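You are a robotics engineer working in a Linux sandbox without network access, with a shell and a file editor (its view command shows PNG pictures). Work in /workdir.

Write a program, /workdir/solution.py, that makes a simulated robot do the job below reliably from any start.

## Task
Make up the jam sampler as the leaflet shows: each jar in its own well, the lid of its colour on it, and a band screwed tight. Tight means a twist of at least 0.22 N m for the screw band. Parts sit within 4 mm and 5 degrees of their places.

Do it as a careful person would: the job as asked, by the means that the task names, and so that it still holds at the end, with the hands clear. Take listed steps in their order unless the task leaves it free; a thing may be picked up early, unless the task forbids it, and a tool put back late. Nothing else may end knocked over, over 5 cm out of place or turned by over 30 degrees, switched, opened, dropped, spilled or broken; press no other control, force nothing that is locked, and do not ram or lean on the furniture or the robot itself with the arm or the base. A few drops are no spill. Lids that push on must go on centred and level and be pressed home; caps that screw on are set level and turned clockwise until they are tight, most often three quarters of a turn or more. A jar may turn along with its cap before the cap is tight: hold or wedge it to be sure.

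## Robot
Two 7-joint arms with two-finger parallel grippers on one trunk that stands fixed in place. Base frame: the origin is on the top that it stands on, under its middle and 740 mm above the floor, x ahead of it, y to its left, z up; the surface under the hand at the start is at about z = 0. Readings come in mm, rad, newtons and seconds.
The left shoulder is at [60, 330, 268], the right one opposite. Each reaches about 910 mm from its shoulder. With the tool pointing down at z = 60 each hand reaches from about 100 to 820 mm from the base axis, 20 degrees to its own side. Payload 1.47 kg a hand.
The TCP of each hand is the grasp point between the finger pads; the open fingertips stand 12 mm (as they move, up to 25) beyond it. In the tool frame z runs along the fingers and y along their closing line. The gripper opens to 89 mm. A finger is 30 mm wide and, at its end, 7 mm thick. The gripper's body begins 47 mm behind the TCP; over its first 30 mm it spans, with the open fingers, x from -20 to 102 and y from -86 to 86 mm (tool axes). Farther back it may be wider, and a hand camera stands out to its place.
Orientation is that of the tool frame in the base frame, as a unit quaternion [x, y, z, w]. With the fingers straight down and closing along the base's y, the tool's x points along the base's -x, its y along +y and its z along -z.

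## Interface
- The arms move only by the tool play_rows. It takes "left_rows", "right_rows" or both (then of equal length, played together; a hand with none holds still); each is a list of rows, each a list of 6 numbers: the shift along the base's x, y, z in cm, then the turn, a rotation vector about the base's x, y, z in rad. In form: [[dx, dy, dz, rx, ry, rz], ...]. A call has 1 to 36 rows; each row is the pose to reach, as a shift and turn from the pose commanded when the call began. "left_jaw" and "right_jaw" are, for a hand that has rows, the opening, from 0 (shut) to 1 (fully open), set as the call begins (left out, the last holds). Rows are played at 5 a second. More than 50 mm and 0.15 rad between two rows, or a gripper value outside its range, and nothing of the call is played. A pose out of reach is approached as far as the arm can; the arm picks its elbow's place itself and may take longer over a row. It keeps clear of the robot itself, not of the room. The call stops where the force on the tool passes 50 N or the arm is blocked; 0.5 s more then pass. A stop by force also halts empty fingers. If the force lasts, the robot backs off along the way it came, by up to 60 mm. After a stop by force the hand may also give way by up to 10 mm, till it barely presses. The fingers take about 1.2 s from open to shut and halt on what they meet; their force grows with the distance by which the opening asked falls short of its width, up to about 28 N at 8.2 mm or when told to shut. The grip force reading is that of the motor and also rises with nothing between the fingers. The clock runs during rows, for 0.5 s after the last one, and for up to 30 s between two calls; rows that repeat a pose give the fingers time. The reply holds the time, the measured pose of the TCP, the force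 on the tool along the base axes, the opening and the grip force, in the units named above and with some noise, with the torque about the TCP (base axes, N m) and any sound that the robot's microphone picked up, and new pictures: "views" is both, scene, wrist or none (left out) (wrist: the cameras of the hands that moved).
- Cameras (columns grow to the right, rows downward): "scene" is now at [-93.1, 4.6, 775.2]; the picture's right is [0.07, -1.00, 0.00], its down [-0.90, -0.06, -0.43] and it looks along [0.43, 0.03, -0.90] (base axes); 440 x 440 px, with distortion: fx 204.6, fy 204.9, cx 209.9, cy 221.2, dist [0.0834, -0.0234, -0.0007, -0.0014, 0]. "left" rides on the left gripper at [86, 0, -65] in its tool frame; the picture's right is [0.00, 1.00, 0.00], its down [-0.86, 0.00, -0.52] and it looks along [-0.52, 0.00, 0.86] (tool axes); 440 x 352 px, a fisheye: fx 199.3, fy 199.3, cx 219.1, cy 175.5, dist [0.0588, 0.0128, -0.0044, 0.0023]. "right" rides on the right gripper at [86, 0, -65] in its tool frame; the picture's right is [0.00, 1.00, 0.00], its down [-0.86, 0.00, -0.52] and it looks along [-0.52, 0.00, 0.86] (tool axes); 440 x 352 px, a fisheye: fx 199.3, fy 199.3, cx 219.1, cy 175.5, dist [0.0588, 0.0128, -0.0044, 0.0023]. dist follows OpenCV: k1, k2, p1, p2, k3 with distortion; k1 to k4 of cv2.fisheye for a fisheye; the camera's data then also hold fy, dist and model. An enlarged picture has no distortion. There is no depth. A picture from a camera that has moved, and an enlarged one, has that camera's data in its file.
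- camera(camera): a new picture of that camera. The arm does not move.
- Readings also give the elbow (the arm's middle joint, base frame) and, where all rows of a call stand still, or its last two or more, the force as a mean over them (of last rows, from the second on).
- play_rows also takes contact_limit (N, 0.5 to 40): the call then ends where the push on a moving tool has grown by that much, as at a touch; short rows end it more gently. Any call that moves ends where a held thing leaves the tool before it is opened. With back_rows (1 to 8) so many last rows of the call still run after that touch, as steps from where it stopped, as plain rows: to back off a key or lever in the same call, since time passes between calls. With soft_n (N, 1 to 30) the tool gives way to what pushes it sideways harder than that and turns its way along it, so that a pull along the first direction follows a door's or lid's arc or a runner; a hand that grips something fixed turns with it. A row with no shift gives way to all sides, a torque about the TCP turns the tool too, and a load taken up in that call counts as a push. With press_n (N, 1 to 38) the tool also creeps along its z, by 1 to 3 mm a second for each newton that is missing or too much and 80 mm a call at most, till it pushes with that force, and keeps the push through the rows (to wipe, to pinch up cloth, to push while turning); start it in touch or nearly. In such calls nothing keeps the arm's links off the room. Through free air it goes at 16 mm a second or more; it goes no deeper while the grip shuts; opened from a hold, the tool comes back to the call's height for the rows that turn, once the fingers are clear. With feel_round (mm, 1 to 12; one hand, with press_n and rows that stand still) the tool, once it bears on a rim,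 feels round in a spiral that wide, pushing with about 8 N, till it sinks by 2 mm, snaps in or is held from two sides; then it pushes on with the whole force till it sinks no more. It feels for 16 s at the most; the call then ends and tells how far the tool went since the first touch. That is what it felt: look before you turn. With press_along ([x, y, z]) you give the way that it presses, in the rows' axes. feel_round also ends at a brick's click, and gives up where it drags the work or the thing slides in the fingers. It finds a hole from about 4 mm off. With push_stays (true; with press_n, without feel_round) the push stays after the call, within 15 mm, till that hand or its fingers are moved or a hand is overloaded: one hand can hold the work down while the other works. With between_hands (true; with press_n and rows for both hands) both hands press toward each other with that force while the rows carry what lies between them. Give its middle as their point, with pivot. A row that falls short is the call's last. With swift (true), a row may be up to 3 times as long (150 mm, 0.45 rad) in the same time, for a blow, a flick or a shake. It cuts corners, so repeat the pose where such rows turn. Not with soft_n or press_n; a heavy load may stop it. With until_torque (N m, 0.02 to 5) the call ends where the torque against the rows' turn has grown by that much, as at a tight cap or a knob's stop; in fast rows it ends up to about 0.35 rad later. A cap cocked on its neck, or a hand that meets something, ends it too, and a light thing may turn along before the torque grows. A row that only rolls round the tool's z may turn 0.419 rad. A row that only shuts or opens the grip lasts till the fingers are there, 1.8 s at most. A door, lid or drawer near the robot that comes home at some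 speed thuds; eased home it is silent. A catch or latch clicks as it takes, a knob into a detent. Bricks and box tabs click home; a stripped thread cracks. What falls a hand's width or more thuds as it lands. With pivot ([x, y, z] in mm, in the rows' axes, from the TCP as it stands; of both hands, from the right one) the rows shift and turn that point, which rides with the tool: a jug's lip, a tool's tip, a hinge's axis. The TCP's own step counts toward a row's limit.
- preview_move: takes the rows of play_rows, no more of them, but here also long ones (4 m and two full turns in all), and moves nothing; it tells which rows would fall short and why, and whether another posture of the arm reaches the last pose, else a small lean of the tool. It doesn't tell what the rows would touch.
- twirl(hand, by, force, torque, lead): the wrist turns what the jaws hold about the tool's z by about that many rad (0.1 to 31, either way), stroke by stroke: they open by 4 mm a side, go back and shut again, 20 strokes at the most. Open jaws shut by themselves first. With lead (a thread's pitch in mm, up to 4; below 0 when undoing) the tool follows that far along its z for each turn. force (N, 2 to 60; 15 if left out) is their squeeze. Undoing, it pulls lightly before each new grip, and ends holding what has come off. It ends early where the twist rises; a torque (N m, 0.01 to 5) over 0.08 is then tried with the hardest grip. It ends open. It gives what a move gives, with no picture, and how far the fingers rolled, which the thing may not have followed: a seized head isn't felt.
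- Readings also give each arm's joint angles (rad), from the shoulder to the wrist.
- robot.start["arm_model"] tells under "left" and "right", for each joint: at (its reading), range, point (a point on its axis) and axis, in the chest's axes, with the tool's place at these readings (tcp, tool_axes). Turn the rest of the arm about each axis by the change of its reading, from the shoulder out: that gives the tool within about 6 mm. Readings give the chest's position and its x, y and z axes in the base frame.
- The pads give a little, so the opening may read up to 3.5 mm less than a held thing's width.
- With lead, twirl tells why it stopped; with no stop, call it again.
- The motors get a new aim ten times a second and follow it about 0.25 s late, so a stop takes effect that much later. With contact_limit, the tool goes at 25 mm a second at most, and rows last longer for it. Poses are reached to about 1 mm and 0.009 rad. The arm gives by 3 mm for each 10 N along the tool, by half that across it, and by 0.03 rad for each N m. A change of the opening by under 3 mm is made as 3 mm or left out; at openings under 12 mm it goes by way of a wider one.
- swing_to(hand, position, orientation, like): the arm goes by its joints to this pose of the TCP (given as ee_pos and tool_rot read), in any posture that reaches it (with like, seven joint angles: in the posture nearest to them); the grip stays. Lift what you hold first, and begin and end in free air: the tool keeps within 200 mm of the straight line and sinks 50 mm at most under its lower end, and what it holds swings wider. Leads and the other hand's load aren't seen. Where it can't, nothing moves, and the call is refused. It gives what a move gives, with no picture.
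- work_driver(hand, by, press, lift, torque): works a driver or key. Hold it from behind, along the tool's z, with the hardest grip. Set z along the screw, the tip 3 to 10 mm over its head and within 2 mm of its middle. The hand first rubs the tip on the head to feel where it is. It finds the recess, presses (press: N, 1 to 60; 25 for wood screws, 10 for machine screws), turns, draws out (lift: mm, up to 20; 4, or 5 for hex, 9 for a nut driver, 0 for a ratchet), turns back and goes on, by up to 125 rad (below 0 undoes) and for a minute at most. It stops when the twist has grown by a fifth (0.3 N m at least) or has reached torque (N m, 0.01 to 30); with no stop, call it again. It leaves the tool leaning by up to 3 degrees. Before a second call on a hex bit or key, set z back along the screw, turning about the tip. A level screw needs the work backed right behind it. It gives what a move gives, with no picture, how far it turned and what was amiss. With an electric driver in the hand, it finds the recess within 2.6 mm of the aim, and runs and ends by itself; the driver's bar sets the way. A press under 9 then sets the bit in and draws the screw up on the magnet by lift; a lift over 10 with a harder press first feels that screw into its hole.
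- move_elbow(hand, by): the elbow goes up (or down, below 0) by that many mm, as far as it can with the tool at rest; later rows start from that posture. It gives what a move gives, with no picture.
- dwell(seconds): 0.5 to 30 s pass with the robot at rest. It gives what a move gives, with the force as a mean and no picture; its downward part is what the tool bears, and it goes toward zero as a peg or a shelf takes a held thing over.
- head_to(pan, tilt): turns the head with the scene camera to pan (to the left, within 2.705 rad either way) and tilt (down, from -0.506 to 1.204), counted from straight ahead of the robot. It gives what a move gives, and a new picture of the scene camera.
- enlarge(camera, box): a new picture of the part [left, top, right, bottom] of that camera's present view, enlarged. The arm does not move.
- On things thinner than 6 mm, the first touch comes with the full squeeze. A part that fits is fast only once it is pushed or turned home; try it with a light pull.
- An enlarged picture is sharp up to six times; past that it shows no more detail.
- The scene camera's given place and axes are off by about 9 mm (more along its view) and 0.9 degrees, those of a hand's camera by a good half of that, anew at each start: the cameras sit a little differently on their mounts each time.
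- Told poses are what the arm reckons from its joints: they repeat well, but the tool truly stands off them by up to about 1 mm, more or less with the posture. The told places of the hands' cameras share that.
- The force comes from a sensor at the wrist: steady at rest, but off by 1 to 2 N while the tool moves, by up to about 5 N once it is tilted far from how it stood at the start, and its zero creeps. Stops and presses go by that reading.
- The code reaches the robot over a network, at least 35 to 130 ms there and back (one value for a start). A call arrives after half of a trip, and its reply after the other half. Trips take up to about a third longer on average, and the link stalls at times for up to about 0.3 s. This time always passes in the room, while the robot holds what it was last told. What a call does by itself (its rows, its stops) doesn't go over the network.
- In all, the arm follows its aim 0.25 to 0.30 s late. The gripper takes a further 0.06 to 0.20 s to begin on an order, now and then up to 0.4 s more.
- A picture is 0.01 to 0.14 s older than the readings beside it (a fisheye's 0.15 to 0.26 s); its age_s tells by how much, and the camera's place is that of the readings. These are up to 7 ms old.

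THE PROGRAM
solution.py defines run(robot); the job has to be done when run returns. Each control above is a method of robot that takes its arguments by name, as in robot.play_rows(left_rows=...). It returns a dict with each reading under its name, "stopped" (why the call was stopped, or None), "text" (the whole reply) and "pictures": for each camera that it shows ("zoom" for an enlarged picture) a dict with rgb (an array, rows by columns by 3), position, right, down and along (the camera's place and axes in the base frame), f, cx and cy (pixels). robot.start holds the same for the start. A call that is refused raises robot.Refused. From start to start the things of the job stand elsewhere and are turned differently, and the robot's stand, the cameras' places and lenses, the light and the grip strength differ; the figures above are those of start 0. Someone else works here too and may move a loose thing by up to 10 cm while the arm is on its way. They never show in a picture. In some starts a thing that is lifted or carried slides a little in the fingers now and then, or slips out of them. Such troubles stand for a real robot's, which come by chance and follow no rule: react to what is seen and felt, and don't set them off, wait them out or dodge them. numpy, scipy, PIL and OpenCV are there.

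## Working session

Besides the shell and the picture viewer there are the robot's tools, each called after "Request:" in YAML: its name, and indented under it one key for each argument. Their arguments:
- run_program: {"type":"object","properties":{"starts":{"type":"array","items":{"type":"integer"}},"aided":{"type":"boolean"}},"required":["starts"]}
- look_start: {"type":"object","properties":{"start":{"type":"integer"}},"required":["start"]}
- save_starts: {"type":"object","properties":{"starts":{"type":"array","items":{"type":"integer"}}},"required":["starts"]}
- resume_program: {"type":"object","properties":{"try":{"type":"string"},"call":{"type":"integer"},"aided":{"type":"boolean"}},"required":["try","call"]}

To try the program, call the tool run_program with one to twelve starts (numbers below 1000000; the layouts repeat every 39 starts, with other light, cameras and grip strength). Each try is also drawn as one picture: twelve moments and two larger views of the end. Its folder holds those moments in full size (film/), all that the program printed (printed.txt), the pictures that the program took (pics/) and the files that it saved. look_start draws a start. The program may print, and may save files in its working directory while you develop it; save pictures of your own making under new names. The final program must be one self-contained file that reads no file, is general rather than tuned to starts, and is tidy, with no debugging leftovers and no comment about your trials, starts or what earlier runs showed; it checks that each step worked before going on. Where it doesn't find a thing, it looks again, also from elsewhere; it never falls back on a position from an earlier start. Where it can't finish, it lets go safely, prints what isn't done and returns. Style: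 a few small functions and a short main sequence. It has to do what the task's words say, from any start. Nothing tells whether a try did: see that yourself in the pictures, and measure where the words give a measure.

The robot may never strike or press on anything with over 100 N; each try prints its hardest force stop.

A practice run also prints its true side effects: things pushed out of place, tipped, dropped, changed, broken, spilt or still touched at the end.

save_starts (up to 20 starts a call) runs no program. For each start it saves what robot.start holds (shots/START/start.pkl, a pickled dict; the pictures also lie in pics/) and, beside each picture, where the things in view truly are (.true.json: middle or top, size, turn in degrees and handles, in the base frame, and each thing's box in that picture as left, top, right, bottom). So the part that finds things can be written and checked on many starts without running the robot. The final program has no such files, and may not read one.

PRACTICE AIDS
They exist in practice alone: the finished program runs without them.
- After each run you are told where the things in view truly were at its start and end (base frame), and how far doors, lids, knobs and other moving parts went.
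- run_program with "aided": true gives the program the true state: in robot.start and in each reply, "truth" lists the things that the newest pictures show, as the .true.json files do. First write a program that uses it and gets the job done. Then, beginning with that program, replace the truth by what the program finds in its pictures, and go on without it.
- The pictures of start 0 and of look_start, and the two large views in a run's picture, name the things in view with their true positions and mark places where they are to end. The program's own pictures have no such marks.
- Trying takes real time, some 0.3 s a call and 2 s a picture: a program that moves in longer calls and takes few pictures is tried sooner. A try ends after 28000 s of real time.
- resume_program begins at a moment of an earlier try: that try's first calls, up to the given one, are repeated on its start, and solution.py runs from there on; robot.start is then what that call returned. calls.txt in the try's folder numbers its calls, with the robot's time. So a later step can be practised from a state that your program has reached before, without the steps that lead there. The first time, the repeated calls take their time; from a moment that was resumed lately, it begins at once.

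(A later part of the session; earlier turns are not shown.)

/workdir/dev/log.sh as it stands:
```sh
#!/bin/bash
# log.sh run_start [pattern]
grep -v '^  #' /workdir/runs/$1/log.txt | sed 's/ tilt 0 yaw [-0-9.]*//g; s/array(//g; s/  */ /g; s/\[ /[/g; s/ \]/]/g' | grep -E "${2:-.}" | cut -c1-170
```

```bash
cd /workdir; cat dev/src/d_find.py dev/src/e_plan.py
```

```text
# ---------------------------------------------------------------- finding things

def find_leaflet(view):
    """The frame of the leaflet, a pale sheet that leans back, and how clear its outline is."""
    def outline(margin):
        half, low, high = 210 + margin, -margin / 306, 1 + margin / 306
        points = np.vstack([grid(np.linspace(-190, 190, 9), [low, high]), grid([-half, half], np.linspace(0.07, 0.93, 6))])
        return np.column_stack([points[:, 0], 153 * points[:, 1] - 96, 265 * points[:, 1]])

    def score(places, yaw):
        inner, outer = (view.sample(places + from_frame((0, 0, yaw), outline(margin)), pale) for margin in (-9, 9))
        return np.tanh((inner - outer) / (0.1 * (inner + outer) + 1e-3)).mean(1)

    pale = np.maximum(2 * view.rgb.min(-1) - view.rgb.max(-1), 0)
    return best_frame(score, np.arange(480, 760, 7), np.arange(-450, 450, 7), np.radians(np.arange(-117, -62, 3)))


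def find_caddy(view, near=None, filled=()):
    """The rough frame of the caddy, by its row of coloured labels or the jars in it, and how well they match."""
    def score(places, yaw):
        return np.mean([np.sqrt(view.sample(places + from_frame((0, 0, yaw), marks[colour][:count]), soft[colour]).mean(1))
                        for colour in COLOURS], 0)

    label, jar = grid([0, -36, -18, 18, 36], [LABEL_Y], [CADDY_TOP]), grid([0, -16, 16], [WELL_Y, WELL_Y - 16, WELL_Y + 16], [76])
    marks = {colour: (jar if colour in filled else label) + [x, 0, 0] for colour, x in WELL_X.items()}
    soft = {colour: cv2.GaussianBlur(view.tints[colour], (0, 0), 8 * view.picture["f"] / view.origin[2]) for colour in COLOURS}
    if near is None:
        count = 1
        near = best_frame(score, np.arange(100, 650, 14), np.arange(-450, 450, 14), np.radians(np.arange(0, 360, 6)))[0]
    count = None
    for span in (30, 5):
        steps = np.linspace(-span, span, 13)
        near, match = best_frame(score, near[0] + steps, near[1] + steps, near[2] + steps / 300)
    return near, match


def circle_dashes(centre, radius, angles):
    return centre + radius * heading(angles[:, None] + [0, 0.01])


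def caddy_outline(caddy):
    """Dashes along the rims of the wells and the ends of the labels."""
    label = grid([-39, 39], LABEL_Y + np.linspace(-8, 8, 5), [0])[:, None] + [[0, 0, 0], [0, 1, 0]]
    well = circle_dashes([0, WELL_Y, 0], WELL_RADIUS, np.radians(np.arange(0, 360, 12)))
    return from_frame(caddy, np.concatenate([np.concatenate([well, label]) + [x, 0, CADDY_TOP] for x in WELL_X.values()]))


def calibrate(views, caddy):
    """The caddy's frame and a hand camera's error from views of the caddy from several sides, and the fit's quality."""
    def outline(figures, view):
        view.set_error(figures[3:])
        return caddy_outline(figures[:3])

    def rough_misfit(offsets):
        gaps = [view.project(outline(start + offsets * spread, view)[::9, 0]) - pixels for view, pixels in zip(views, rough)]
        return np.append(np.ravel(gaps) / 6, offsets)

    start, spread = np.append(caddy, np.zeros(6)), np.array([30, 30, 0.1, 4, 4, 7, 0.008, 0.008, 0.008])
    rough = [view.project(caddy_outline(find_caddy(view, caddy)[0])[::9, 0]) for view in views]
    start = start + least_squares(rough_misfit, np.zeros(9)).x * spread
    figures, quality = fit_edges(views, outline, start, spread, (5, 3, 2))
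    return figures[:3], figures[3:], quality


def toward_camera(view, points):
    offset = view.origin - points
    return np.arctan2(offset[..., 1], offset[..., 0])


def find_well(view, well, reach):
    """The middle of the well's rim within reach of its expected place, or None."""
    dashes = circle_dashes(0, WELL_RADIUS, toward_camera(view, well) + np.linspace(-2.1, 2.1, 48))
    start = view.best_place(dashes[::2], around(well, reach, 0.8))
    middle, quality = fit_edges([view], lambda place, _: place + dashes, start, np.array([2, 2, 0.01]), (2.5, 1.5))
    print("well", middle - well, "%.2f" % quality)  #dbg
    return middle if quality > 0.5 else None


def likeness(view, kind, colour, tops):
    """How much the picture looks like that part with its top at each of these places, from 0 to 1."""
    def share(tint, radius, depth=0, angles=np.arange(12) * np.pi / 6):
        ring = radius * heading(toward_camera(view, tops)[:, None] + angles)
        return view.sample(tops[:, None] + ring - depth * UP, view.tints[tint]).mean(1)

    if kind is BAND:
        middle = share(colour, 10) if colour else 1 - share("any", 10)
        signs = [share("gold", 22.5), share("gold", 26), middle, 1 - share("gold", 36, 7)]
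    elif kind is LID:
        rim = share("gold", 22.5) + ramp(share("bright", 22.5) - np.maximum(share("bright", 15), share("bright", 30)), 0, 0.4)
        signs = [share(colour, 7), share(colour, 16)**2, ramp(rim, 0, 0.8), ramp(share("any", 23), 0, 0.5), 1 - share("gold", 31)]
    else:
        front, flanks = np.linspace(-0.8, 0.8, 7), np.array([-1.7, -1.3, 1.3, 1.7])
        shoulder, label, foot = (share("pale", 28, depth, front) for depth in (17, 37, 59))
        signs = [ramp(share(colour, 28, 17, front), 0, 0.6), ramp(share(colour, 10, 4), -0.2, 0.7),
                 ramp(label - shoulder, 0, 0.5), ramp(label - foot, -0.1, 0.3), ramp(share("pale", 24, 2) - shoulder, 0.1, 0.5),
                 1 - share(colour, 37, 20, flanks), ramp(share("any", 24, 2), 1.1, 0.6)]
    return np.prod(signs, 0)


def sightings(view, kind, colour, tops, count):
    """The parts seen at these places, the likeliest first."""
    scores, parts = likeness(view, kind, colour, tops), []
    while len(parts) < count and scores.max(initial=0) > 0.3:
        near = np.linalg.norm(tops - tops[scores.argmax()], axis=1) < 45
        top = np.average(tops[near], 0, scores[near]**4)
        parts.append(Part(kind, colour, top, score=scores.max() * (1 - np.linalg.norm(top - view.origin) / 2000)))
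        scores[near] = 0
    return parts


def around(point, reach, step, heights=(0,)):
    steps = np.arange(-reach, reach + step / 2, step)
    return point + grid(steps, steps, heights)


# circular edges that a camera sees: radius, depth under the top, and the arc, counted from the side that faces it
EDGES = {JAR: [(28, 24, -1.1, 1.1), (28, 46, -1.1, 1.1)],
         LID: [(20, -0.6, -1.5, 1.5), (20, -0.6, 1.6, 4.7), (24.9, -0.6, 1.2, 5.1)],
         BAND: [(20.7, -0.6, -1.8, 1.8), (27.6, -0.6, -1.5, 1.5), (27.6, -0.6, 1.6, 4.7)]}


def measure(view, part, tops, rise=0.01, tilt=1e-4):
    """The part with its edges fitted to the picture, from the best of these places; rise and tilt: how far they may be off."""
    def tipped(figures):
        return Rotation.from_rotvec([-figures[4], figures[3], 0]).as_matrix()

    def outline(figures, _=None):
        return figures[:3] + dashes @ tipped(figures).T

    facing = toward_camera(view, part.top)
    dashes = np.concatenate([circle_dashes(-depth * UP, radius, facing + np.linspace(first, last, 24))
                             for radius, depth, first, last in EDGES[part.kind]])
    start = np.append(view.best_place(outline(np.append([0, 0, 0], part.axis[:2]))[::2], tops), part.axis[:2])
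    figures, quality = fit_edges([view], outline, start, np.array([2, 2, rise, tilt, tilt]), (2.5, 1.2, 1.2))
    return Part(part.kind, part.colour, figures[:3], tipped(figures)[:, 2], quality)


def locate(view, part, reach, heights=(0,), **freedom):
    """The part as a close picture shows it within reach of its expected place, or None."""
    tops = around(part.top, reach, 0.8, heights)
    scores = likeness(view, part.kind, part.colour, tops)
    found = scores.max() > 0.15 and measure(view, part, tops[scores > 0.2 * scores.max()], **freedom)
    print("locate", part.kind.name, part.colour, part.top, "%.2f" % scores.max(), found and "%s %s %.2f %s" % (found.top - part.top, np.degrees(found.axis[:2]), found.score, truth(found)) or truth(part))  #dbg
    return found if found and found.score > 0.5 else None


def find_place(view, table, colour, reach):
    """The middle of a well, by its rim or by what was last put there; None if that is not seen within reach."""
    kind = table.filled.get(colour)
    if kind is None:
        return find_well(view, table.well(colour), reach)
    seen = locate(view, Part(kind, colour, table.well(colour, kind.end_top)), reach)
    return seen and seen.top


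# ---------------------------------------------------------------- planning

CRUISE = 175.0
AZIMUTHS = np.radians(np.arange(0, 360, 10))
STROKE = 0.18
Plan = namedtuple("Plan", "cost hand pose second")


class Part:
    """A jar, lid or band: top is the middle of its upper face, axis that face's normal."""

    def __init__(self, kind, colour, top, axis=UP, score=0.0):
        self.kind, self.colour, self.top, self.axis, self.score = kind, colour, np.array(top, float), axis, score


class Table:
    """Where things stand, as last seen."""

    def __init__(self):
        self.caddy = self.leaflet = None
        self.loose, self.clutter, self.lane = [], [], []
        self.filled = {}  # for each colour, the kind of part that was last put at its well

    def enter(self, part):
        """Notes a sighting, unless a better one of the same part is known."""
        twins = [known for known in self.loose if (known.kind, known.colour) == (part.kind, part.colour)
                 and (part.colour or np.linalg.norm(known.top - part.top) < 45)]
        if all(part.score > known.score for known in twins):
            self.loose = [known for known in self.loose if known not in twins] + [part]

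    def well(self, colour, z=CADDY_TOP):
        return from_frame(self.caddy, [WELL_X[colour], WELL_Y, z])

    def gap(self, points, but=None):
        """Distance of points from the nearest obstacle, leaving out what stands at the place but."""
        posts = [(*part.top[:2], part.kind.radius, part.top[2]) for part in self.loose] + self.clutter
        posts += [(*self.well(colour)[:2], JAR.radius, kind.end_top) for colour, kind in self.filled.items()]
        gaps = [post_gap(points, *post) for post in posts if but is None or np.hypot(*(but[:2] - post[:2])) > 15]
        gaps += [robot_gap(points), caddy_gap(points, self.caddy), leaflet_gap(points, self.leaflet) - 15,
                 neighbours_gap(points, self.lane)]
        return np.minimum.reduce(gaps)

    def room(self, hand, poses, opening, but=None):
        """For each pose, how much is to spare, both round the hand and in the arm's reach."""
        centres, radii = arm_balls(hand, poses, opening)
        reach = np.linalg.norm(wrist_offset(hand, poses), axis=1)
        roll = np.abs(poses[:, 3] - bearing(hand, poses))
        gaps = np.minimum(self.gap(centres, but), post_gap(centres, *SHOULDER[OTHER[hand]][:2], 120, 500))
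        gaps = np.minimum(gaps, np.where(radii > 15, centres[..., 2] - 15, np.inf))
        return np.minimum.reduce([(gaps - radii).min(1), (reach - 190) / 3, (705 - reach) / 2, (2.9 - roll) * 50])


def crowding(room):
    """Cost of having little room."""
    return np.exp(np.minimum(2 - room / 5, 20))


def shortlist(plans):
    """The best few of these plans that differ from one another."""
    chosen = []
    for plan in sorted(plans, key=lambda plan: plan.cost):
        if plan.cost < 60 and len(chosen) < 6 and all(
                plan.hand != other.hand or np.abs((plan.pose - other.pose)[3:] * [1, 2]).max() > 0.4 for other in chosen):
            chosen.append(plan)
    return chosen


def in_turn(plans, attempt):
    """The plans, led by another of the good ones at each attempt."""
    first = attempt % max(sum(plan.cost < plans[0].cost + 3 for plan in plans), 1)
    return plans[first:] + plans[:first]


def ranked_grips(table, hand, point, lean, opening, roll=0.0):
    """Plans for gripping at point, the best first."""
    poses = grip_poses(hand, point, AZIMUTHS, lean)
    room = np.minimum(table.room(hand, poses, opening, point), table.room(hand, at_height(poses, CRUISE), opening))
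    costs = crowding(room) + 0.3 * np.abs(poses[:, 3] - bearing(hand, poses) - roll)
    return [Plan(costs[i], hand, poses[i], None) for i in np.argsort(costs)]


def transfer_plans(table, part, target, busy_hand):
    """Plans for bringing part to target: a pose to pick it and a second one to place it."""
    kind, plans = part.kind, []
    for hand, lean in product(HANDS, np.radians([0, 15, -15, 28, -28, 38])):
        place = ranked_grips(table, hand, target - kind.grip * UP, lean, kind.opening)[0]
        cost = place.cost + 5 * abs(lean) + 0.5 * (hand != busy_hand) + np.linalg.norm(part.top - SHOULDER[hand]) / 150
        plans += [Plan(cost + pick.cost, hand, pick.pose, place.pose)
                  for pick in ranked_grips(table, hand, part.top - kind.grip * UP, lean, kind.opening)]
    return shortlist(plans)


def leaning_grips(table, hand, point, leans, shallow):
    """Poses all round a jar at a well and their costs; shallow ones reach only just past its middle."""
    poses = np.vstack([grip_poses(hand, point, AZIMUTHS, lean) for lean in np.radians(leans)])
    lean = poses[:, 4:]
    poses = shifted(poses, shallow * np.sign(lean) * (23 * np.cos(lean) - 2.5) * heading(poses[:, 3]))
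    room = np.minimum(table.room(hand, shifted(poses, 3 * UP), 66, point), table.room(hand, backed_off(poses, 50), 66, point) + 5)
    return poses, crowding(room) + np.abs(np.linalg.norm(wrist_offset(hand, poses), axis=1) - 420) / 300 + np.abs(lean[:, 0] - 0.1)


def tightening_plans(table, top, busy_hand):
    """Plans for two hands that lean apart: the turning hand's pose on the band and, second, the other one's on the jar."""
    plans = []
    for hand in HANDS:
        turns, turn_costs = leaning_grips(table, hand, top - BAND.grip * UP, (28, 35, 42, 48, -35, -42, -48, -55), False)
        holds, hold_costs = leaning_grips(table, OTHER[hand], at_height(top, 32), (44, 50, -48, -54, -60), True)
        skews = np.abs(wrap(turns[:, 3:4] - holds[:, 3] + np.pi * (turns[:, 4:] * holds[:, 4] > 0)))
        costs = turn_costs[:, None] + hold_costs + 3 * skews + 0.3 * (hand != busy_hand)
        costs[skews > 2 * (np.abs(turns[:, 4:]) + np.abs(holds[:, 4]) - 1.47)] = np.inf
        for i, j in zip(*np.unravel_index(np.argsort(costs, axis=None)[:300], costs.shape)):
            way_in = np.linspace(holds[j], backed_off(holds[j], 50), 3)
            gap = arms_gap(OTHER[hand], way_in, turns[i]).min()
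            if gap > 4.5:
                plans.append(Plan(costs[i, j] + crowding(2 * gap - 10), hand, turns[i] + [0, 0, 0, STROKE / 2, 0], holds[j]))
    return shortlist(plans)


def screwing_plans(table, top, busy_hand):
    """Plans for long clockwise strokes round the band's axis: from a pose to a second one."""
    plans = []
    for hand, lean in product(HANDS, np.radians([0, 15, 28])):
        poses = grip_poses(hand, top - BAND.grip * UP, AZIMUTHS, lean)
        poses = poses[np.argsort(poses[:, 3])]
        room = np.minimum(table.room(hand, poses, 66, top), table.room(hand, at_height(poses, CRUISE), 66))
        for last, first in combinations(range(len(poses)), 2):
            strokes = 7.5 / (poses[first, 3] - poses[last, 3])
            cost = np.ceil(strokes) + strokes / 4 + crowding(room[last:first + 1].min()) + 2 * (hand != busy_hand) + 5 * lean
            if strokes > 1.7:
                plans.append(Plan(cost, hand, poses[first], poses[last]))
    return shortlist(plans)


def routes(table, hand, start, goal, other_pose):
    """Corners of clear ways from start to goal, the best first: straight over, drawn in to the shoulder, or high."""
    def drawn_in(pose, radius):
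        return shifted(pose, min(radius - np.linalg.norm(wrist_offset(hand, pose)[:2]), 0) * heading(bearing(hand, pose)))

    ways = {}
    for z, radius in product((CRUISE, 340), (700, 420, 300)):
        first, last = (at_height(pose, max(pose[2], z)) for pose in (start, goal))
        for corners in ([first, drawn_in(first, radius), drawn_in(last, radius), last],
                        [first, drawn_in(last, radius), last], [first, drawn_in(first, radius), last]):
            poses = path(hand, [start, *corners, goal])
            aloft = poses[poses[:, 2] >= CRUISE - 1]
            room = min(table.room(hand, shifted(aloft, -40 * UP), 74).min(), arms_gap(hand, aloft, other_pose).min())
            if room > -8:
                ways[round(crowding(room) + len(poses) / 20, 2)] = [*corners, goal]
    return [ways[cost] for cost in sorted(ways)]
```

```bash
cd /workdir; cat dev/src/f_arms.py dev/src/g_eyes.py; cat dev/dbg.py; cat dev/build.sh
```

```text
# ---------------------------------------------------------------- moving

PARKED_JOINTS = [-0.5, -0.4, -0.65, 2.05, -0.2, 1.4, 0.2]


def lookout(hand, outward, reach):
    """A pose high over everything on the table, the arm swung outward by that angle."""
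    azimuth = outward * SIDE[hand]
    return np.array([*at_height(SHOULDER[hand] + reach * heading(azimuth), 320), azimuth, 0])


def parking_pose(hand):
    return lookout(hand, 1.25, 400)


class Arms:
    """The robot's two arms, moved by poses."""

    def __init__(self, robot, table):
        self.robot, self.table, self.now = robot, table, robot.start
        self.busy = "right"

    def call(self, control, **arguments):
        """Uses one of the robot's controls and keeps its readings; true if it was stopped or refused."""
        try:
            self.now = getattr(self.robot, control)(**arguments)
        except self.robot.Refused:
            return True
        return bool(self.now["stopped"])

    def read(self, hand, name):
        return np.array(self.now[f"{hand}_{name}"], float)

    def axes(self, hand):
        return Rotation.from_quat(self.read(hand, "tool_rot")).as_matrix()

    def pose(self, hand):
        """The measured pose, its azimuth wound as the last joint is."""
        axes = self.axes(hand)
        angles = np.arctan2(axes[0, 1], -axes[1, 1]), np.arctan2(-axes[2, 0], -axes[2, 2])
        pose = np.append(self.read(hand, "ee_pos"), angles)
        middle = bearing(hand, pose) + 0.3 * SIDE[hand] * self.read(hand, "joint angles")[6]
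        pose[3] = middle + wrap(pose[3] - middle)
        return pose

    def rows(self, hand, poses):
        turns = Rotation.from_matrix(tool_axes(poses) @ self.axes(hand).T).as_rotvec()
        for before, turn in zip(turns, turns[1:]):
            if np.linalg.norm(turn - before) > np.pi:
                turn *= 1 - 2 * np.pi / np.linalg.norm(turn)
        return np.hstack([(poses[:, :3] - self.read(hand, "ee_pos")) / 10, turns])

    def play(self, hand, rows, opening=None, **options):
        """Plays rows; true if something stopped them."""
        options[f"{hand}_rows"] = np.asarray(rows, float).tolist()
        if opening is not None:
            options[f"{hand}_jaw"] = opening / FULL_OPENING
        return self.call("play_rows", **options)

    def set_jaws(self, hand, opening):
        """Opens or shuts the jaws; returns the width they reached."""
        self.play(hand, np.zeros((1, 6)), opening)
        return self.read(hand, "width")

    def twist(self, hand, centre):
        """The torque that the hand feels about the upright line through centre, in N m."""
        lever = (self.read(hand, "ee_pos") - centre) / 1000
        return self.read(hand, "wrist_torque")[2] + np.cross(lever, self.read(hand, "contact_force"))[2]

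    def turn(self, hand, centre, angle, step, **options):
        """Turns the hand clockwise about the upright line through centre; true if something stopped it."""
        rows = np.outer(np.linspace(0, angle, int(angle / step) + 2)[1:], [0, 0, 0, 0, 0, -1])
        return self.play(hand, rows, pivot=(centre - self.read(hand, "ee_pos")).tolist(), **options)

    def reaches(self, hand, corners):
        poses = path(hand, [self.pose(hand), *corners])
        poses = poses[np.linspace(len(poses) - 1, 0, min(len(poses), 36)).astype(int)[::-1]]
        try:
            return "every row is in reach" in self.robot.preview_move(**{f"{hand}_rows": self.rows(hand, poses).tolist()})
        except self.robot.Refused:
            return False

    def move(self, hand, *corners, opening=None):
        """Moves through free air and settles; true if it arrived."""
        poses = np.vstack([path(hand, [self.pose(hand), *corners]), corners[-1], corners[-1]])
        for first in range(0, len(poses), 36):
            leg = poses[first:first + 36]
            if self.play(hand, self.rows(hand, leg), opening) or np.linalg.norm(self.pose(hand)[:3] - leg[-1, :3]) > 7:
                return False
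        return True

    def feel(self, hand, goal, start=None, limit=3.0, step=4.5):
        """Creeps to goal, by way of start; true if it touched something."""
        start = self.pose(hand) if start is None else start
        count = int(np.clip(np.linalg.norm((goal - start) / [step, step, step, 0.1, 0.1]), 2, 35))
        return self.play(hand, self.rows(hand, np.linspace(start, goal, count + 1)), contact_limit=limit)

    def rise(self, hand, z):
        pose = self.pose(hand)
        return pose[2] > z or self.move(hand, at_height(pose, z))

    def travel(self, hand, goal, then=(), opening=None):
        """Goes to goal over the things on the table, if it can go on from there to the poses in then."""
        joints = self.read(hand, "joint angles")
        if abs(np.sin(joints[1]) * np.sin(joints[2])) > 0.35:
            self.call("move_elbow", hand=hand, by=200)
        for corners in routes(self.table, hand, self.pose(hand), goal, self.pose(OTHER[hand]))[:4]:
            if self.reaches(hand, [*corners, *then]):
                return self.move(hand, *corners, opening=opening)
        return False

    def park(self, hand):
        """Takes the arm aside and untwists it there."""
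        goal = parking_pose(hand)
        arrived = np.linalg.norm(self.pose(hand) - goal) < 20 or self.travel(hand, goal)
        if not arrived and not self.rise(hand, 340):
            raise GiveUp(f"the {hand} arm cannot get out of the way")
        if not arrived or np.abs(self.read(hand, "joint angles") - PARKED_JOINTS).max() > 0.5:
            self.call("swing_to", hand=hand, position=goal[:3].tolist(), like=PARKED_JOINTS,
                      orientation=Rotation.from_matrix(tool_axes(goal)).as_quat().tolist())

    def send(self, hand, goal, then=(), opening=None):
        """Clears the table for this empty hand and takes it to goal, if need be from a fresh posture."""
        self.park(OTHER[hand])
        self.busy = hand
        if np.abs(self.read(hand, "joint angles")[[2, 4]]).max() < 1.4 and self.travel(hand, goal, then, opening):
            return True
        self.park(hand)
        return self.travel(hand, goal, then, opening)

    def stand_back(self):
        """Parks both arms by a high way, before anything on the table is known."""
        for hand in sorted(HANDS, key=lambda hand: -SIDE[hand] * self.pose(hand)[1]):
            self.move(hand, at_height(self.pose(hand), 320), parking_pose(hand))


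# ---------------------------------------------------------------- looking

LOOKOUTS = [(1.25, 400), (0.6, 330), (0.15, 480), (-0.45, 480), (-0.95, 290)]
SORTS = [(kind, colour) for kind in (JAR, LID) for colour in COLOURS] + [(BAND, None)]


class Eyes:
    """The cameras, and what they tell about the table."""

    def __init__(self, robot, arms, table):
        self.robot, self.arms, self.table = robot, arms, table
        self.error, self.quality, self.grey = dict.fromkeys(HANDS, np.zeros(6)), dict.fromkeys(HANDS, 0.0), {}
        self.at_start = {hand: (View(robot.start["pictures"][hand]), arms.read(hand, "ee_pos"), arms.axes(hand))
                         for hand in HANDS}

    def scene(self, pan=0.0):
        return View(self.robot.head_to(pan=pan, tilt=1.1)["pictures"]["scene"])

    def wide(self, hand):
        view = View(self.robot.camera(camera=hand)["pictures"][hand], self.error[hand], self.grey.get(hand))
        self.grey[hand] = view.grey
        return view

    def close(self, hand, *points, margin=45):
        """An enlarged picture of the points and the margin round them."""
        self.arms.call("dwell", seconds=0.5)
        view, position, axes = self.at_start[hand]
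        rims = np.vstack([point + margin * heading(AZIMUTHS) for point in points])
        pixels = view.project(position + (rims - self.arms.read(hand, "ee_pos")) @ self.arms.axes(hand) @ axes.T)
        half = min(np.ptp(pixels, axis=0).max() / 2, 140)
        middle = np.clip((pixels.min(0) + pixels.max(0)) / 2, half, np.array(view.rgb.shape[1::-1]) - half)
        reply = self.robot.enlarge(camera=hand, box=[int(edge) for edge in (*(middle - half), *(middle + half))])
        return View(reply["pictures"]["zoom"], self.error[hand], self.grey[hand])

    def notice(self, view):
        """Enters the loose parts that a wide picture shows on the table, and lids or bands that fell on the caddy."""
        table = self.table
        places = around(at_height(view.origin, 0), 1.4 * view.origin[2], 3)
        places = places[(leaflet_gap(places, table.leaflet) > 15) & (robot_gap(places) > 15)
                        & (np.abs(places[:, 1] - table.leaflet[1]) < 650)]
        margin = caddy_gap(places, table.caddy)
        places[margin < 0, 2] = CADDY_TOP
        for kind, colour in SORTS:
            if colour not in table.filled or table.filled[colour].end_top < kind.end_top:
                tops = (places[margin > 20] if kind is JAR else places) + kind.start_top * UP
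                tinted = cv2.dilate(view.tints[colour or "gold"], np.ones((7, 7)))
                tops = tops[view.sample(tops + [0 if colour else 24, 0, 0], tinted) > 0.3]
                for part in sightings(view, kind, colour, tops, 1 if colour else 4):
                    table.enter(part)

    def tour(self, hand, attempt=0):
        """Wide pictures from high over this hand's side of the table, from other places at each attempt."""
        self.arms.park(OTHER[hand])
        self.arms.park(hand)
        poses = [lookout(hand, outward + 0.15 * np.sin(2 * attempt), reach + 35 * (attempt % 3)) for outward, reach in LOOKOUTS]
        return [self.wide(hand) for pose in poses if self.arms.move(hand, pose, opening=FULL_OPENING)]

    def over_caddy(self, hand, z, roll=0.0):
        """Takes the hand over the caddy's middle, or as near as it reaches; true if it got there."""
        offset = self.table.caddy[:2] - SHOULDER[hand][:2]
        point = SHOULDER[hand] + np.clip(np.linalg.norm(offset), 240, 640) * heading(np.arctan2(offset[1], offset[0]))
        return self.arms.travel(hand, ranked_grips(self.table, hand, at_height(point, z), 0.0, FULL_OPENING, roll)[0].pose)

    def calibrate(self, hand):
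        """Looks at the caddy from three sides to learn its place and how the hand's camera is mounted."""
        middle = from_frame(self.table.caddy, [0, 0, CADDY_TOP])
        views = [self.close(hand, middle, margin=180) for z, roll in ((240, 0.0), (120, 1.6), (120, -1.6))
                 if self.over_caddy(hand, z, roll)]
        if len(views) > 1:
            caddy, error, quality = calibrate(views, self.table.caddy)
            print("calibrated", hand, caddy, error[:3], np.degrees(error[3:]), "%.2f" % quality); ERR[hand] = (error, self.grey[hand])  #dbg
            if quality > max(self.quality[hand], 0.4):
                self.table.caddy, self.error[hand], self.quality[hand] = caddy, error, quality

    def follow_caddy(self, hand):
        """Looks for the caddy anew; notes its place if the wells at both ends bear that out."""
        table, known = self.table, self.table.caddy
        self.over_caddy(hand, 240)
        table.caddy = find_caddy(self.wide(hand), None, table.filled)[0]
        red, green = (find_place(self.close(hand, table.well(colour, 60), margin=85), table, colour, 30) for colour in ("red", "green"))
        print("follow", table.caddy - known, red, green)  #dbg
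        table.caddy = known
        if red is not None and green is not None and abs(np.hypot(*(green - red)[:2]) - 2 * WELL_X["green"]) < 6:
            yaw = np.arctan2(green[1] - red[1], green[0] - red[0])
            table.caddy = np.append(((red + green) / 2 - WELL_Y * heading(yaw + np.pi / 2))[:2], yaw)

    def survey(self, attempt):
        """Looks for the loose parts all over the table."""
        for hand in HANDS:
            for view in self.tour(hand, attempt):
                self.notice(view)

    def first_survey(self):
        """Finds the leaflet, the caddy and the loose parts, and calibrates the hands' cameras on the way."""
        table, overview = self.table, self.scene()
        table.leaflet = find_leaflet(overview)[0]
        table.lane = [table.leaflet[1] - 480, table.leaflet[1] + 480]
        for attempt, hand in product(range(2), HANDS):
            if self.quality[hand] < 0.75:
                views = self.tour(hand, attempt)
                table.caddy = max((find_caddy(view) for view in [overview, *views[-2:]]), key=lambda found: found[1])[0]
                self.calibrate(hand)
                for view in views:
                    view.set_error(self.error[hand])
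                    self.notice(view)
        if not all(self.quality.values()):
            raise GiveUp("the caddy was not found")



# ======== debug appendix
import time, pickle
np.set_printoptions(precision=1,suppress=True,linewidth=220)
import builtins
def print(*a,**k):
    with open('log.txt','a') as g: builtins.print(*a,**k,file=g)
FL={'strawberry':'red','grape':'purple','peach':'orange','mint':'green'}
def table_of(T,t=None):
    t=t or Table(); t.loose=[]
    for x in T:
        n=x['name']; c=x['centre']; top=[c[0],c[1],x['foot_top_z'][1]]
        if n=='jam caddy': t.caddy=np.array([c[0],c[1],np.radians(x['yaw'])])
        elif 'leaflet' in n: t.leaflet=np.array([c[0],c[1],np.radians(x['yaw'])])
        elif n.endswith('jam jar'): t.loose.append(Part(JAR,FL[n.split()[0]],top))
        elif n.endswith('flat lid'): t.loose.append(Part(LID,n.split()[0],top))
        elif n=='screw band': t.loose.append(Part(BAND,None,top))
    return t
def deg(p): return np.r_[p[:3],np.degrees(p[3:])]
class Logged:
    def __init__(s,robot): s.r=robot; s.start=robot.start; s.Refused=robot.Refused; s.n=0; s.log=[]; s.last=robot.start; s.truth=robot.start.get('truth'); LOG[:]=[s]
    def __getattr__(s,name):
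        def f(**k):
            s.n+=1; t0=time.time()
            try: r=getattr(s.r,name)(**k)
            except s.Refused as e: print('   REFUSED',name,e); raise
            if 'left_ee_pos' in r: s.last=r
            if r.get('truth'): s.truth=r['truth']
            h='left' if ('left_rows' in k or 'left' in (k.get('hand'),k.get('camera'))) else 'right'
            if name=='preview_move':
                if 'every row' not in r['text']: print(f'  #{s.n} preview',r['text'][:230])
            elif name in('play_rows','swing_to','move_elbow'):
                R=Rotation.from_quat(r[h+'_tool_rot']).as_matrix()
                o={a:b for a,b in k.items() if 'rows' not in a and a!='pivot'}
                print(f"  #{s.n} t{r['time']:.0f} {h[0]} n{len(k.get(h+'_rows',[]))}",np.array(r[h+'_ee_pos']),'%.0f/%.1f'%(np.degrees(np.arctan2(R[0,1],-R[1,1])),np.degrees(np.arctan2(-R[2,0],-R[2,2]))),'F',np.array(r[h+'_contact_force']),'Tz',r[h+'_wrist_torque'][2],'w',r[h+'_width'],'q',np.array(r[h+'_joint angles']),' '.join(f'{a[-9:]}={b:.2f}' if isinstance(b,float) else f'{a[-9:]}={b}' for a,b in o.items()),(r['stopped'] or '')[11:110])
            if r.get('pictures'):
                for c,p in r['pictures'].items():
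                    q={a:b for a,b in p.items() if a!='rgb'}; q['png']=cv2.imencode('.png',np.ascontiguousarray(p['rgb'][:,:,::-1]))[1].tobytes()
                    q.update(cam=k.get('camera',c),n=s.n,truth=r.get('truth'),tag=TAG[0],cal=ERR.get(k.get('camera')),readings={a:b for a,b in s.last.items() if a.startswith(('left_','right_','time'))})
                    with open('log.pkl','ab') as g: pickle.dump(q,g)
            return r
        return f
TAG=['']
LOG=[]
def truth(part):
    T=LOG and LOG[0].truth
    if not T: return ''
    c=[x for x in T if x['name'].endswith(part.kind.name)]
    if not c: return 'T?'
    def top(x): return np.array([*x['centre'][:2],x['centre'][2]+part.kind.height/2])
    x=min(c,key=lambda x:np.linalg.norm(top(x)-part.top))
    return f"T{top(x)-part.top} tilt {x['tilt']} yaw {x['yaw']}"
ERR={}
_run=run
def run(robot):
    import traceback
    try: _run(Logged(robot))
    except Exception: print('CRASH',traceback.format_exc()[-700:])
#!/bin/bash
# build.sh final | build.sh [extra files]   (lines ending in #dbg are left out of the final build)
cd /workdir
if [ "$1" = final ]; then cat dev/src/*.py | grep -v '#dbg$' > solution.py; else cat dev/src/*.py dev/dbg.py "$@" > solution.py; fi
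python3 -m py_compile solution.py && wc -l solution.py
```

```bash
cd /workdir; for s in 0 6 7 33 34; do echo "== $s"; dev/log.sh 027_start$s 'Done: band of the .* tight|Stopped|CRASH|REFUSED|tighten plan' ; done
```

```text
== 0
tighten plan right 3.7 [334. 193.7 100. 65.2 -48.] [347.9 217.6 56.2 -120. -60.]
Done: band of the red jar tight
tighten plan left 4.1 [338.6 113.5 100.8 5.2 35.] [316.6 113.5 57.4 0. -54.]
Done: band of the purple jar tight
tighten plan left 3.8 [337.2 27.5 100.7 5.2 28.] [315.6 27.5 56.2 0. -60.]
tighten plan left 4.1 [340.5 27.5 100.6 5.2 42.] [315.6 27.5 56.2 0. -60.]
tighten plan right 4.4 [337.2 27.5 100.7 5.2 28.] [315.6 27.5 56.2 0. -60.]
tighten plan left 4.5 [343.3 27.5 100. -174.8 -48.] [315.6 27.5 56.2 0. -60.]
tighten plan left 4.6 [329.9 27.5 100. -174.8 48.] [356.2 27.5 58.2 180. -48.]
Done: band of the orange jar tight
tighten plan left 3.8 [336.1 -57.9 100.7 105.2 28.] [339.9 -79.2 56.2 100. -60.]
Done: band of the green jar tight
== 6
tighten plan left 12.1 [157.2 -202.3 99. -104.8 -55.] [167.3 -227.6 56.2 130. -60.]
tighten plan left 14.7 [161.3 -205.2 99. -134.8 -55.] [134.1 -204.3 56.2 -20. -60.]
tighten plan right 27.7 [150.5 -202.3 99. -64.8 -55.] [174.5 -215.1 56.2 -190. -60.]
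tighten plan right 29.1 [145.3 -206.6 99. -24.8 -55.] [174.5 -215.1 56.2 -190. -60.]
Done: band of the red jar tight
tighten plan left 4.5 [169.8 -127. 100.7 -4.8 28.] [148.5 -123.2 56.2 -10. -60.]
tighten plan left 4.8 [173. -127.6 100.6 -4.8 42.] [148.5 -123.2 56.2 -10. -60.]
tighten plan left 5.1 [175.8 -128. 100. -184.8 -48.] [148.5 -123.2 56.2 -10. -60.]
tighten plan right 6.1 [159.5 -125.2 99. -4.8 -55.] [189.3 -130.4 57.4 -190. -54.]
Done: band of the purple jar tight
tighten plan left 11.2 [183.9 -42.3 100.7 -174.8 28.] [205.5 -42.3 56.2 180. -60.]
Done: band of the orange jar tight
tighten plan right 3.9 [199.4 42. 100.7 215.2 28.] [218.1 52.8 56.2 -150. -60.]
Done: band of the green jar tight
== 7
tighten plan right 4.3 [273.1 409.4 100. 95.2 -48.] [273.1 437.1 56.2 -90. -60.]
Done: band of the red jar tight
tighten plan right 9.2 [275.9 323.6 100. 85.2 -48.] [280.4 348.8 58.6 80. 44.]
tighten plan left 12.6 [273.7 339.4 99. -64.8 -55.] [283.5 312.5 58.6 -70. 44.]
tighten plan right 13.3 [279.4 323.9 100. 115.2 -48.] [270.6 348. 58.6 110. 44.]
tighten plan right 19.6 [280.4 324.4 100. -54.8 48.] [270.6 348. 58.6 110. 44.]
tighten plan left 26.6 [274.8 336.5 100. 115.2 48.] [283.5 312.5 58.6 -70. 44.]
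tighten plan right 27.9 [276.4 326.4 100.6 -94.8 42.] [280.4 348.8 58.6 80. 44.]
Stopped: the band could not be turned tight. Not done: band of the purple jar tight; band of the orange jar tight; band of the green jar tight
== 33
tighten plan left 3.8 [365.7 -131.6 100.8 105.2 35.] [369.6 -153.9 56.2 100. -60.]
Stopped: the left arm cannot get out of the way. Not done: band of the red jar tight; band of the purple jar tight; band of the orange jar tight; band of the green jar ti
== 34
tighten plan left 3.6 [382. -47.2 100.7 105.2 28.] [385.7 -68.5 56.2 100. -60.]
Done: band of the red jar tight
tighten plan left 4.1 [296.1 -46.3 100.7 95.2 28.] [296.1 -67.9 56.2 90. -60.]
Done: band of the purple jar tight
tighten plan left 9.3 [216.7 -44.8 100. -164.8 -48.] [191.5 -49.2 58.6 190. 44.]
tighten plan right 14.2 [217.6 -52.3 99. 145.2 -55.] [213.7 -25.3 56.2 -100. -60.]
tighten plan right 21.3 [203.5 -47.1 100. 15.2 -48.] [227.8 -39.5 58.6 20. 44.]
tighten plan left 21.6 [216.4 -43.7 100. 25.2 48.] [191.5 -49.2 58.6 190. 44.]
tighten plan left 24.2 [204.3 -42.6 100. -204.8 48.] [227.8 -52.4 58.6 -20. 44.]
tighten plan left 24.4 [204.3 -42.6 100. -24.8 -48.] [227.8 -52.4 58.6 -20. 44.]
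Stopped: the band could not be turned tight. Not done: band of the orange jar tight; band of the green jar tight
```

```bash
cd /workdir; dev/log.sh 027_start3 | awk '/===== lid red/,0' | head -90
```

```text
===== lid red
plan right [251. -492.3 41. -40. 0.]
locate lid red [251. -492.3 24.] 1.00 [-1.2 -0.8 -0.] [-0. 0.] 1.00 T[0.3 0.1 0.]
gripped [-0.4 -0.8 -0.] 0.90 T[-0.3 -0. 0.]
held [-0.5 0.2 0.1] [-0.1 0.5] 0.92 T[-0.8 0.1 0.4] tilt 1 yaw -98.0
locate jar red [320.8 -167.9 82.] 1.00 [-12.4 -8.9 -0.] [-0. -0.] 0.58 T[12.7 7.9 0.]
touch [0.4 0. 2.4] T[0.3 -0.2 0.6]
placed [-0.8 -0.4 1.3] [0.3 0.1] 1.00 T[-0.3 -0.1 2.]
Done: lid on the red jar
===== lid purple
plan right [148.2 -425.6 45.5 -50. 38.]
locate lid purple [146.8 -423.9 24.] 1.00 [-0.3 -0.5 -0.] [-0. 0.] 1.00 T[-0.5 0.4 0.]
gripped [1. -1.8 -0.] 0.60 T[-1.5 2.1 0.]
held [-0.8 0.9 0.3] [0.8 1.4] 0.67 T[-2.1 -0.3 0.1]
locate jar purple [235.3 -158.1 82.] 0.74 [-0.6 2.3 0.] [-0. -0.] 0.79 T[0.3 -0.2 -0.]
touch [0.1 0.3 1.] T[-0.8 -1.5 0.] tilt 1 yaw -88.0
placed [-0.7 -1. -0.7] [0.4 -0.1] 1.00 T[0.3 -1.2 0.]
Done: lid on the purple jar
===== lid orange
plan right [232.6 -406.2 44.1 -20. 15.]
locate lid orange [232.8 -406.3 24.] 1.00 [-0.5 -0.5 -0.] [-0. 0.] 1.00 T[-0.2 -0.2 0.]
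gripped [0.3 -0.7 -0.] 0.92 T[-0.6 0.5 0.]
held [-0.4 0.5 0.1] [0.3 -0.] 0.89 T[-0.5 0.7 0.1]
locate jar orange [149.9 -148.3 82.] 0.70 [-1.3 0.6 0.] [-0. -0.] 0.81 T[0.5 -0.3 -0.]
touch [-0. 0.1 0.3] T[-0.5 -0.4 -0.3]
placed [-0.6 -0.6 -0.8] [0.5 0.2] 1.00 T[-0.5 -0.3 0.]
Done: lid on the orange jar
===== lid green
plan right [163.7 -509.9 44.1 -60. 15.]
locate lid green [163.8 -510. 24.] 1.00 [-0.1 -0.5 -0.] [-0. 0.] 1.00 T[0.3 0.6 0.]
gripped [-0.2 -0.5 -0.] 0.89 T[0.4 1. 0.]
held [-0.6 -0.4 0.4] [-0. 0.1] 0.90 T[0.1 -0.7 0.7]
locate jar green [64.4 -138.5 82.] 1.00 [-0.3 0.9 0.] [-0. -0.] 0.88 T[0.9 -0.4 -0.]
touch [0.4 0.6 0.1] T[0.5 0.1 -0.1]
placed [0.3 0.3 -1.] [0.2 0.3] 0.97 T[0.9 0.6 0.]
Done: lid on the green jar
===== band red
plan right [370.9 -519.8 25.3 -50. 0.]
locate band None [370.9 -519.8 14.] 1.00 [-0.7 -0.8 -0.] [-0. 0.] 1.00 T[-0.2 -0.4 0.]
gripped [-0.3 -1.2 -0.] 0.85 T[0.1 0.8 0.]
held [-0.4 0.3 -0.] [0. 0.] 0.97 T[-0.7 -0.1 0.6]
locate lid red [320.8 -167.9 84.] 0.42 [2.5 0.4 -0.] [-0. -0.] 0.42 T[-15.2 -9.5 2.]
held [-0.5 -0.5 -0.] [0.3 0.3] 0.92 T[0. 0.1 0.3]
locate lid red [320.8 -167.9 84.] 0.55 [-14. -9.6 0.] [0. 0.] 0.71 T[1.2 0.5 2.]
touch [0.3 0.2 11.2] T[-0.1 0.3 -0.2] tilt 1 yaw 58.0
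held [0.2 -0. 0.1] [0.5 -0.2] 0.94 T[0.9 0.8 0.4]
locate lid red [320.8 -167.9 84.] 0.79 [2. -2.1 -0.] [-0. 0.] 0.33 T[-15.8 -6.9 2.]
locate lid red [316.1 -172. 84.] 1.00 [-9.4 -5.6 0.] [-0. 0.] 1.00 T[0.3 0.6 2.]
locate lid green [61. -133. 84.] 1.00 [3.1 -5.3 -0.] [0. 0.] 1.00 T[0.8 1.3 0.]
follow [-3.5 0.7 -0.] [306.7 -177.6 84.] [64.2 -138.3 84.]
===== band red
plan right [370.8 -521.4 25.3 -80. 0.]
locate band None [370.8 -521.4 14.] 0.98 [-0.8 -0.1 -0.] [-0. 0.] 1.00 T[0.1 -0.4 0.]
gripped [-0.7 -0.4 -0.] 0.92 T[0.8 -0. 0.]
held [-0.9 -0.2 0.3] [0.3 -0.1] 0.96 T[-1.3 -0.1 0.3]
locate lid red [320.8 -167.9 84.] 0.41 [2.1 0.1 0.] [0. -0.] 0.40 T[-15.9 -9.2 2.]
held [0.3 0. 0.] [0.3 -0.3] 0.94 T[-0. 0.4 -0.5]
locate lid red [320.8 -167.9 84.] 0.47 [2.6 -0.8 0.] [-0. -0.] 0.39 T[-16.4 -8.2 2.]
locate lid red [316. -172.4 84.] 1.00 [-9.3 -5.2 0.] [-0. 0.] 1.00 T[0.3 0.6 2.]
locate lid green [61.1 -132.6 84.] 1.00 [3.2 -5.5 -0.] [-0. -0.] 1.00 T[0.7 1.1 0.]
follow [-3.5 0.7 -0.] [306.7 -177.6 84.] [64.3 -138.1 84.]
===== band red
plan right [369.2 -522. 25.3 10. 0.]
locate band None [369.2 -522. 14.] 1.00 [0.8 0.5 -0.] [-0. 0.] 1.00 T[-0. -0.5 0.]
gripped [0.4 0.1 -0.] 0.97 T[-0.4 -0.6 0.]
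held [-0.1 0.2 -0.2] [0.5 -0.3] 0.97 T[0.1 0.2 0.4]
locate lid red [320.8 -167.9 84.] 0.38 [2.1 0.4 0.] [0. -0.] 0.42 T[-15.9 -9.4 2.]
held [-0.1 -0.2 0.3] [0.5 -0.3] 0.92 T[0.1 -0.5 -0.3]
locate lid red [320.8 -167.9 84.] 0.46 [2.5 -0.8 0.] [-0. 0.] 0.35 T[-16.3 -8.2 2.]
locate lid red [316.3 -171. 84.] 1.00 [-9.4 -6.7 0.] [-0. 0.] 0.99 T[0. 0.7 2.]
locate lid green [61. -134.1 84.] 1.00 [3.6 -4.4 -0.] [-0. 0.] 0.99 T[0.4 1.4 0.]
follow [-3.5 0.7 -0.] [307. -177.7 84.] [64.6 -138.4 84.]
===== band red
plan right [370.4 -521.4 25.3 -110. 0.]
locate band None [370.4 -521.4 14.] 0.96 [-1.4 -0.5 -0.] [-0. 0.] 1.00 T[0. -0.1 0.]
===== band red
plan right [346.1 -585.5 25.3 -70. 0.]
locate band None [346.1 -585.5 14.] 1.00 [-0.4 0.1 -0.] [-0. 0.] 1.00 T[0.3 0.4 0.]
===== band red
plan right [345.8 -585.2 28.4 50. -15.]
locate band None [345.7 -585.4 14.] 1.00 [0.5 0.1 -0.] [-0. 0.] 1.00 T[-0.1 0.2 0.]
gripped [0.4 0.2 -0.] 0.85 T[-0.6 -1. 0.]
held [-0. 0.1 -0.3] [0.1 -0.5] 0.90 T[-0.2 0.5 0.2]
locate lid red [320.8 -167.9 84.] 0.10 T[-13.8 -9.1 2.]
held [0.2 -0. -0.] [0.4 0.1] 0.90 T[0.4 -0.3 0.3]
locate lid red [320.8 -167.9 84.] 0.09 T[-13.8 -9.1 2.]
locate lid red [316.2 -171.3 84.] 1.00 [-9.6 -6.1 0.] [-0. 0.] 1.00 T[0.3 0.4 2.]
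locate lid green [61. -133.7 84.] 1.00 [3. -4.5 -0.] [0. 0.] 0.99 T[1. 1.2 0.]
follow [-3.5 0.7 -0.] [306.7 -177.4 84.] [64. -138.2 84.]
===== band red
```

```bash
cd /workdir; cat dev/pics.py; cat dev/env.py; cat dev/calls.sh; grep -n -B8 'locate jar red \[ *320' runs/027_start3/log.txt | cut -c1-200 | tail -24; dev/log.sh 027_start35 | awk '/===== lid purple/,0' | head -12
```

```text
exec(open('/workdir/dev/env.py').read())
# pics.py run from to [cols scale]
L=[p for p in rd(sys.argv[1]) if int(sys.argv[2])<=p['n']<=int(sys.argv[3])]; cols=int(sys.argv[4]) if len(sys.argv)>4 else 4; sc=float(sys.argv[5]) if len(sys.argv)>5 else 0.7
ims=[]
for p in L:
    im=cv2.resize(p['rgb'],None,fx=sc,fy=sc,interpolation=cv2.INTER_AREA); cv2.putText(im,str(p['n']),(3,14),0,0.5,(0,255,255)); ims.append(im)
montage('/workdir/view/a.png',ims,min(cols,len(ims)))
import sys,time,glob,pickle,json; sys.path.insert(0,'/workdir/dev')
from util import things,load,save
exec(''.join(open(f).read() for f in sorted(glob.glob('/workdir/dev/src/*.py')))+open('/workdir/dev/dbg.py').read())
del print
def rd(f):
    L=[]
    with open(f if f.endswith('pkl') else f'/workdir/runs/{f}/log.pkl','rb') as g:
        while True:
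            try: p=pickle.load(g)
            except EOFError: return L
            p['rgb']=cv2.imdecode(np.frombuffer(p.pop('png'),np.uint8),1)[:,:,::-1].copy(); L.append(p)
def montage(f,ims,cols):
    h=max(i.shape[0] for i in ims); w=max(i.shape[1] for i in ims); rows=-(-len(ims)//cols)
    M=np.zeros((rows*h,cols*w,3),np.uint8)
    for k,i in enumerate(ims):
        if i.ndim==2: i=np.dstack([i]*3)
        M[k//cols*h:k//cols*h+i.shape[0],k%cols*w:k%cols*w+i.shape[1]]=np.clip(i,0,255)
    save(f,M)
#!/bin/bash
# calls.sh run_start from to
awk -v a=$2 -v b=$3 '/^  #/{n=substr($1,2)+0} n>=a&&n<=b' /workdir/runs/$1/log.txt | sed 's/ tilt 0 yaw/ yaw/g; s/array(//g; s/  */ /g; s/\[ /[/g; s/ \]/]/g' | cut -c1-${4:-190}
49-held [ 0.1 -1.1  0.6] [-0.1  0.8] 0.94 T[ 0.1 -0.2 -0.3] tilt 0 yaw -130.0
50-well [ 0.  -1.1 -0. ] 0.94
51-  #70 t121 l n6 [ 320.7 -169.3   99.6] -60/0.3 F [-0.1  0.1 -1.8] Tz 0.0 w 56.0 q [ 0.7  0.5  0.5  1.8 -0.3  0.9  0.2]  
52-  #71 t122 l n3 [ 321.4 -169.3   87.1] -60/0.3 F [-0.2  0.  -1.7] Tz 0.0 w 56.0 q [ 0.7  0.5  0.5  1.8 -0.3  0.9  0.2] act_limit=6 
53-  #72 t125 l n12 [ 321.4 -169.2   70. ] -60/0.3 F [-0.2  0.  -1.8] Tz -0.01 w 56.0 q [ 0.7  0.6  0.5  1.8 -0.3  0.8  0.3] act_limit=6 row 12 (left hand): the force on the tool changed by as much as
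54-touch [ 0.2 -0.1  0.3] T[ 0.1  0.2 -0.3] tilt 0 yaw -130.0
55-  #73 t126 l n1 [ 321.5 -169.3   70.1] -60/0.3 F [-0.2 -0.1  0.3] Tz 0.0 w 74.1 q [ 0.7  0.6  0.5  1.8 -0.3  0.8  0.3] left_jaw=0.83 
56-  #74 t128 l n6 [ 321.6 -168.5  159.6] -60/0.3 F [-0.2  0.2  0.2] Tz -0.01 w 74.1 q [ 0.7  0.4  0.5  1.7 -0.2  1.   0.2]  
57:locate jar red [ 320.8 -169.1   82. ] 1.00 [ 0.2 -0.7  0. ] [-0.  0.] 0.88 T[-0.   0.8 -0. ] tilt 0 yaw -130.0
--
147-  #167 t279 l n9 [186.7 709.1 320.1] 72/-0.2 F [ 0.5 -0.1 -0.3] Tz 0.0 w 73.6 q [-0.2 -0.5 -0.9  2.  -0.4  1.4  0.3]  
148-  #169 t282 r n14 [ 251.  -492.4  121.5] -40/0.1 F [ 0.2 -0.4  0.1] Tz 0.01 w 65.9 q [-0.4 -0.7 -0.4  2.9 -0.3  0.9  0.2] right_jaw=0.74 
149-locate lid red [ 251.  -492.3   24. ] 1.00 [-1.2 -0.8 -0. ] [-0.  0.] 1.00 T[0.3 0.1 0. ] tilt 0 yaw -169.0
150-  #172 t288 r n18 [ 249.2 -493.    41.2] -40/0.3 F [ 0.3 -0.5  0.3] Tz 0.01 w 65.9 q [-0.4 -0.3 -0.5  3.  -0.3  0.5  0.2] act_limit=5 
151-  #173 t290 r n1 [ 249.1 -493.    41.4] -40/0.2 F [ 0.2 -0.5  0.4] Tz 0.01 w 49.1 q [-0.4 -0.4 -0.5  3.  -0.3  0.5  0.2] right_jaw=0.00 
152-gripped [-0.4 -0.8 -0. ] 0.90 T[-0.3 -0.   0. ] tilt 0 yaw -168.0
153-  #177 t295 r n18 [ 319.7 -167.9  195. ] 30/-0.2 F [ 0.2 -0.4  0. ] Tz 0.02 w 49.1 q [ 0.4 -0.5  0.1  2.6  0.1  1.  -0. ]  
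154-held [-0.5  0.2  0.1] [-0.1  0.5] 0.92 T[-0.8  0.1  0.4] tilt 1 yaw -98.0
155:locate jar red [ 320.8 -167.9   82. ] 1.00 [-12.4  -8.9  -0. ] [-0. -0.] 0.58 T[12.7  7.9  0. ] tilt 0 yaw -130.0
===== lid purple
plan right [357.6 -7.7 41. 60. 0.]
locate lid purple [357.6 -7.7 24.] 1.00 [-2. -2.7 -0.] [-0. -0.] 1.00 T[0.3 0.4 0.]
gripped [0.5 0.3 -0.] 0.92 T[-0.2 -0.9 0.]
held [-0.6 0.1 0.4] [-0.3 0.5] 0.94 T[-0.6 -0.2 0.5] tilt 1 yaw 147.0
locate jar purple [261.7 92.8 82.] 0.36 [-10. -12.2 0.] [0. 0.] 0.56 T[11.3 11.4 -0.]
touch [1.3 0.7 4.] T[0. -0.3 0.]
placed [0.7 -0.1 1.] [0.2 0.2] 1.00 T[1.3 0.4 2.]
Done: lid on the purple jar
===== lid orange
plan right [442.6 -27.1 41. 40. 0.]
locate lid orange [442.6 -27.1 24.] 1.00 [-0.8 -1.9 -0.] [-0. -0.] 1.00 T[0.2 -0. 0.]
```

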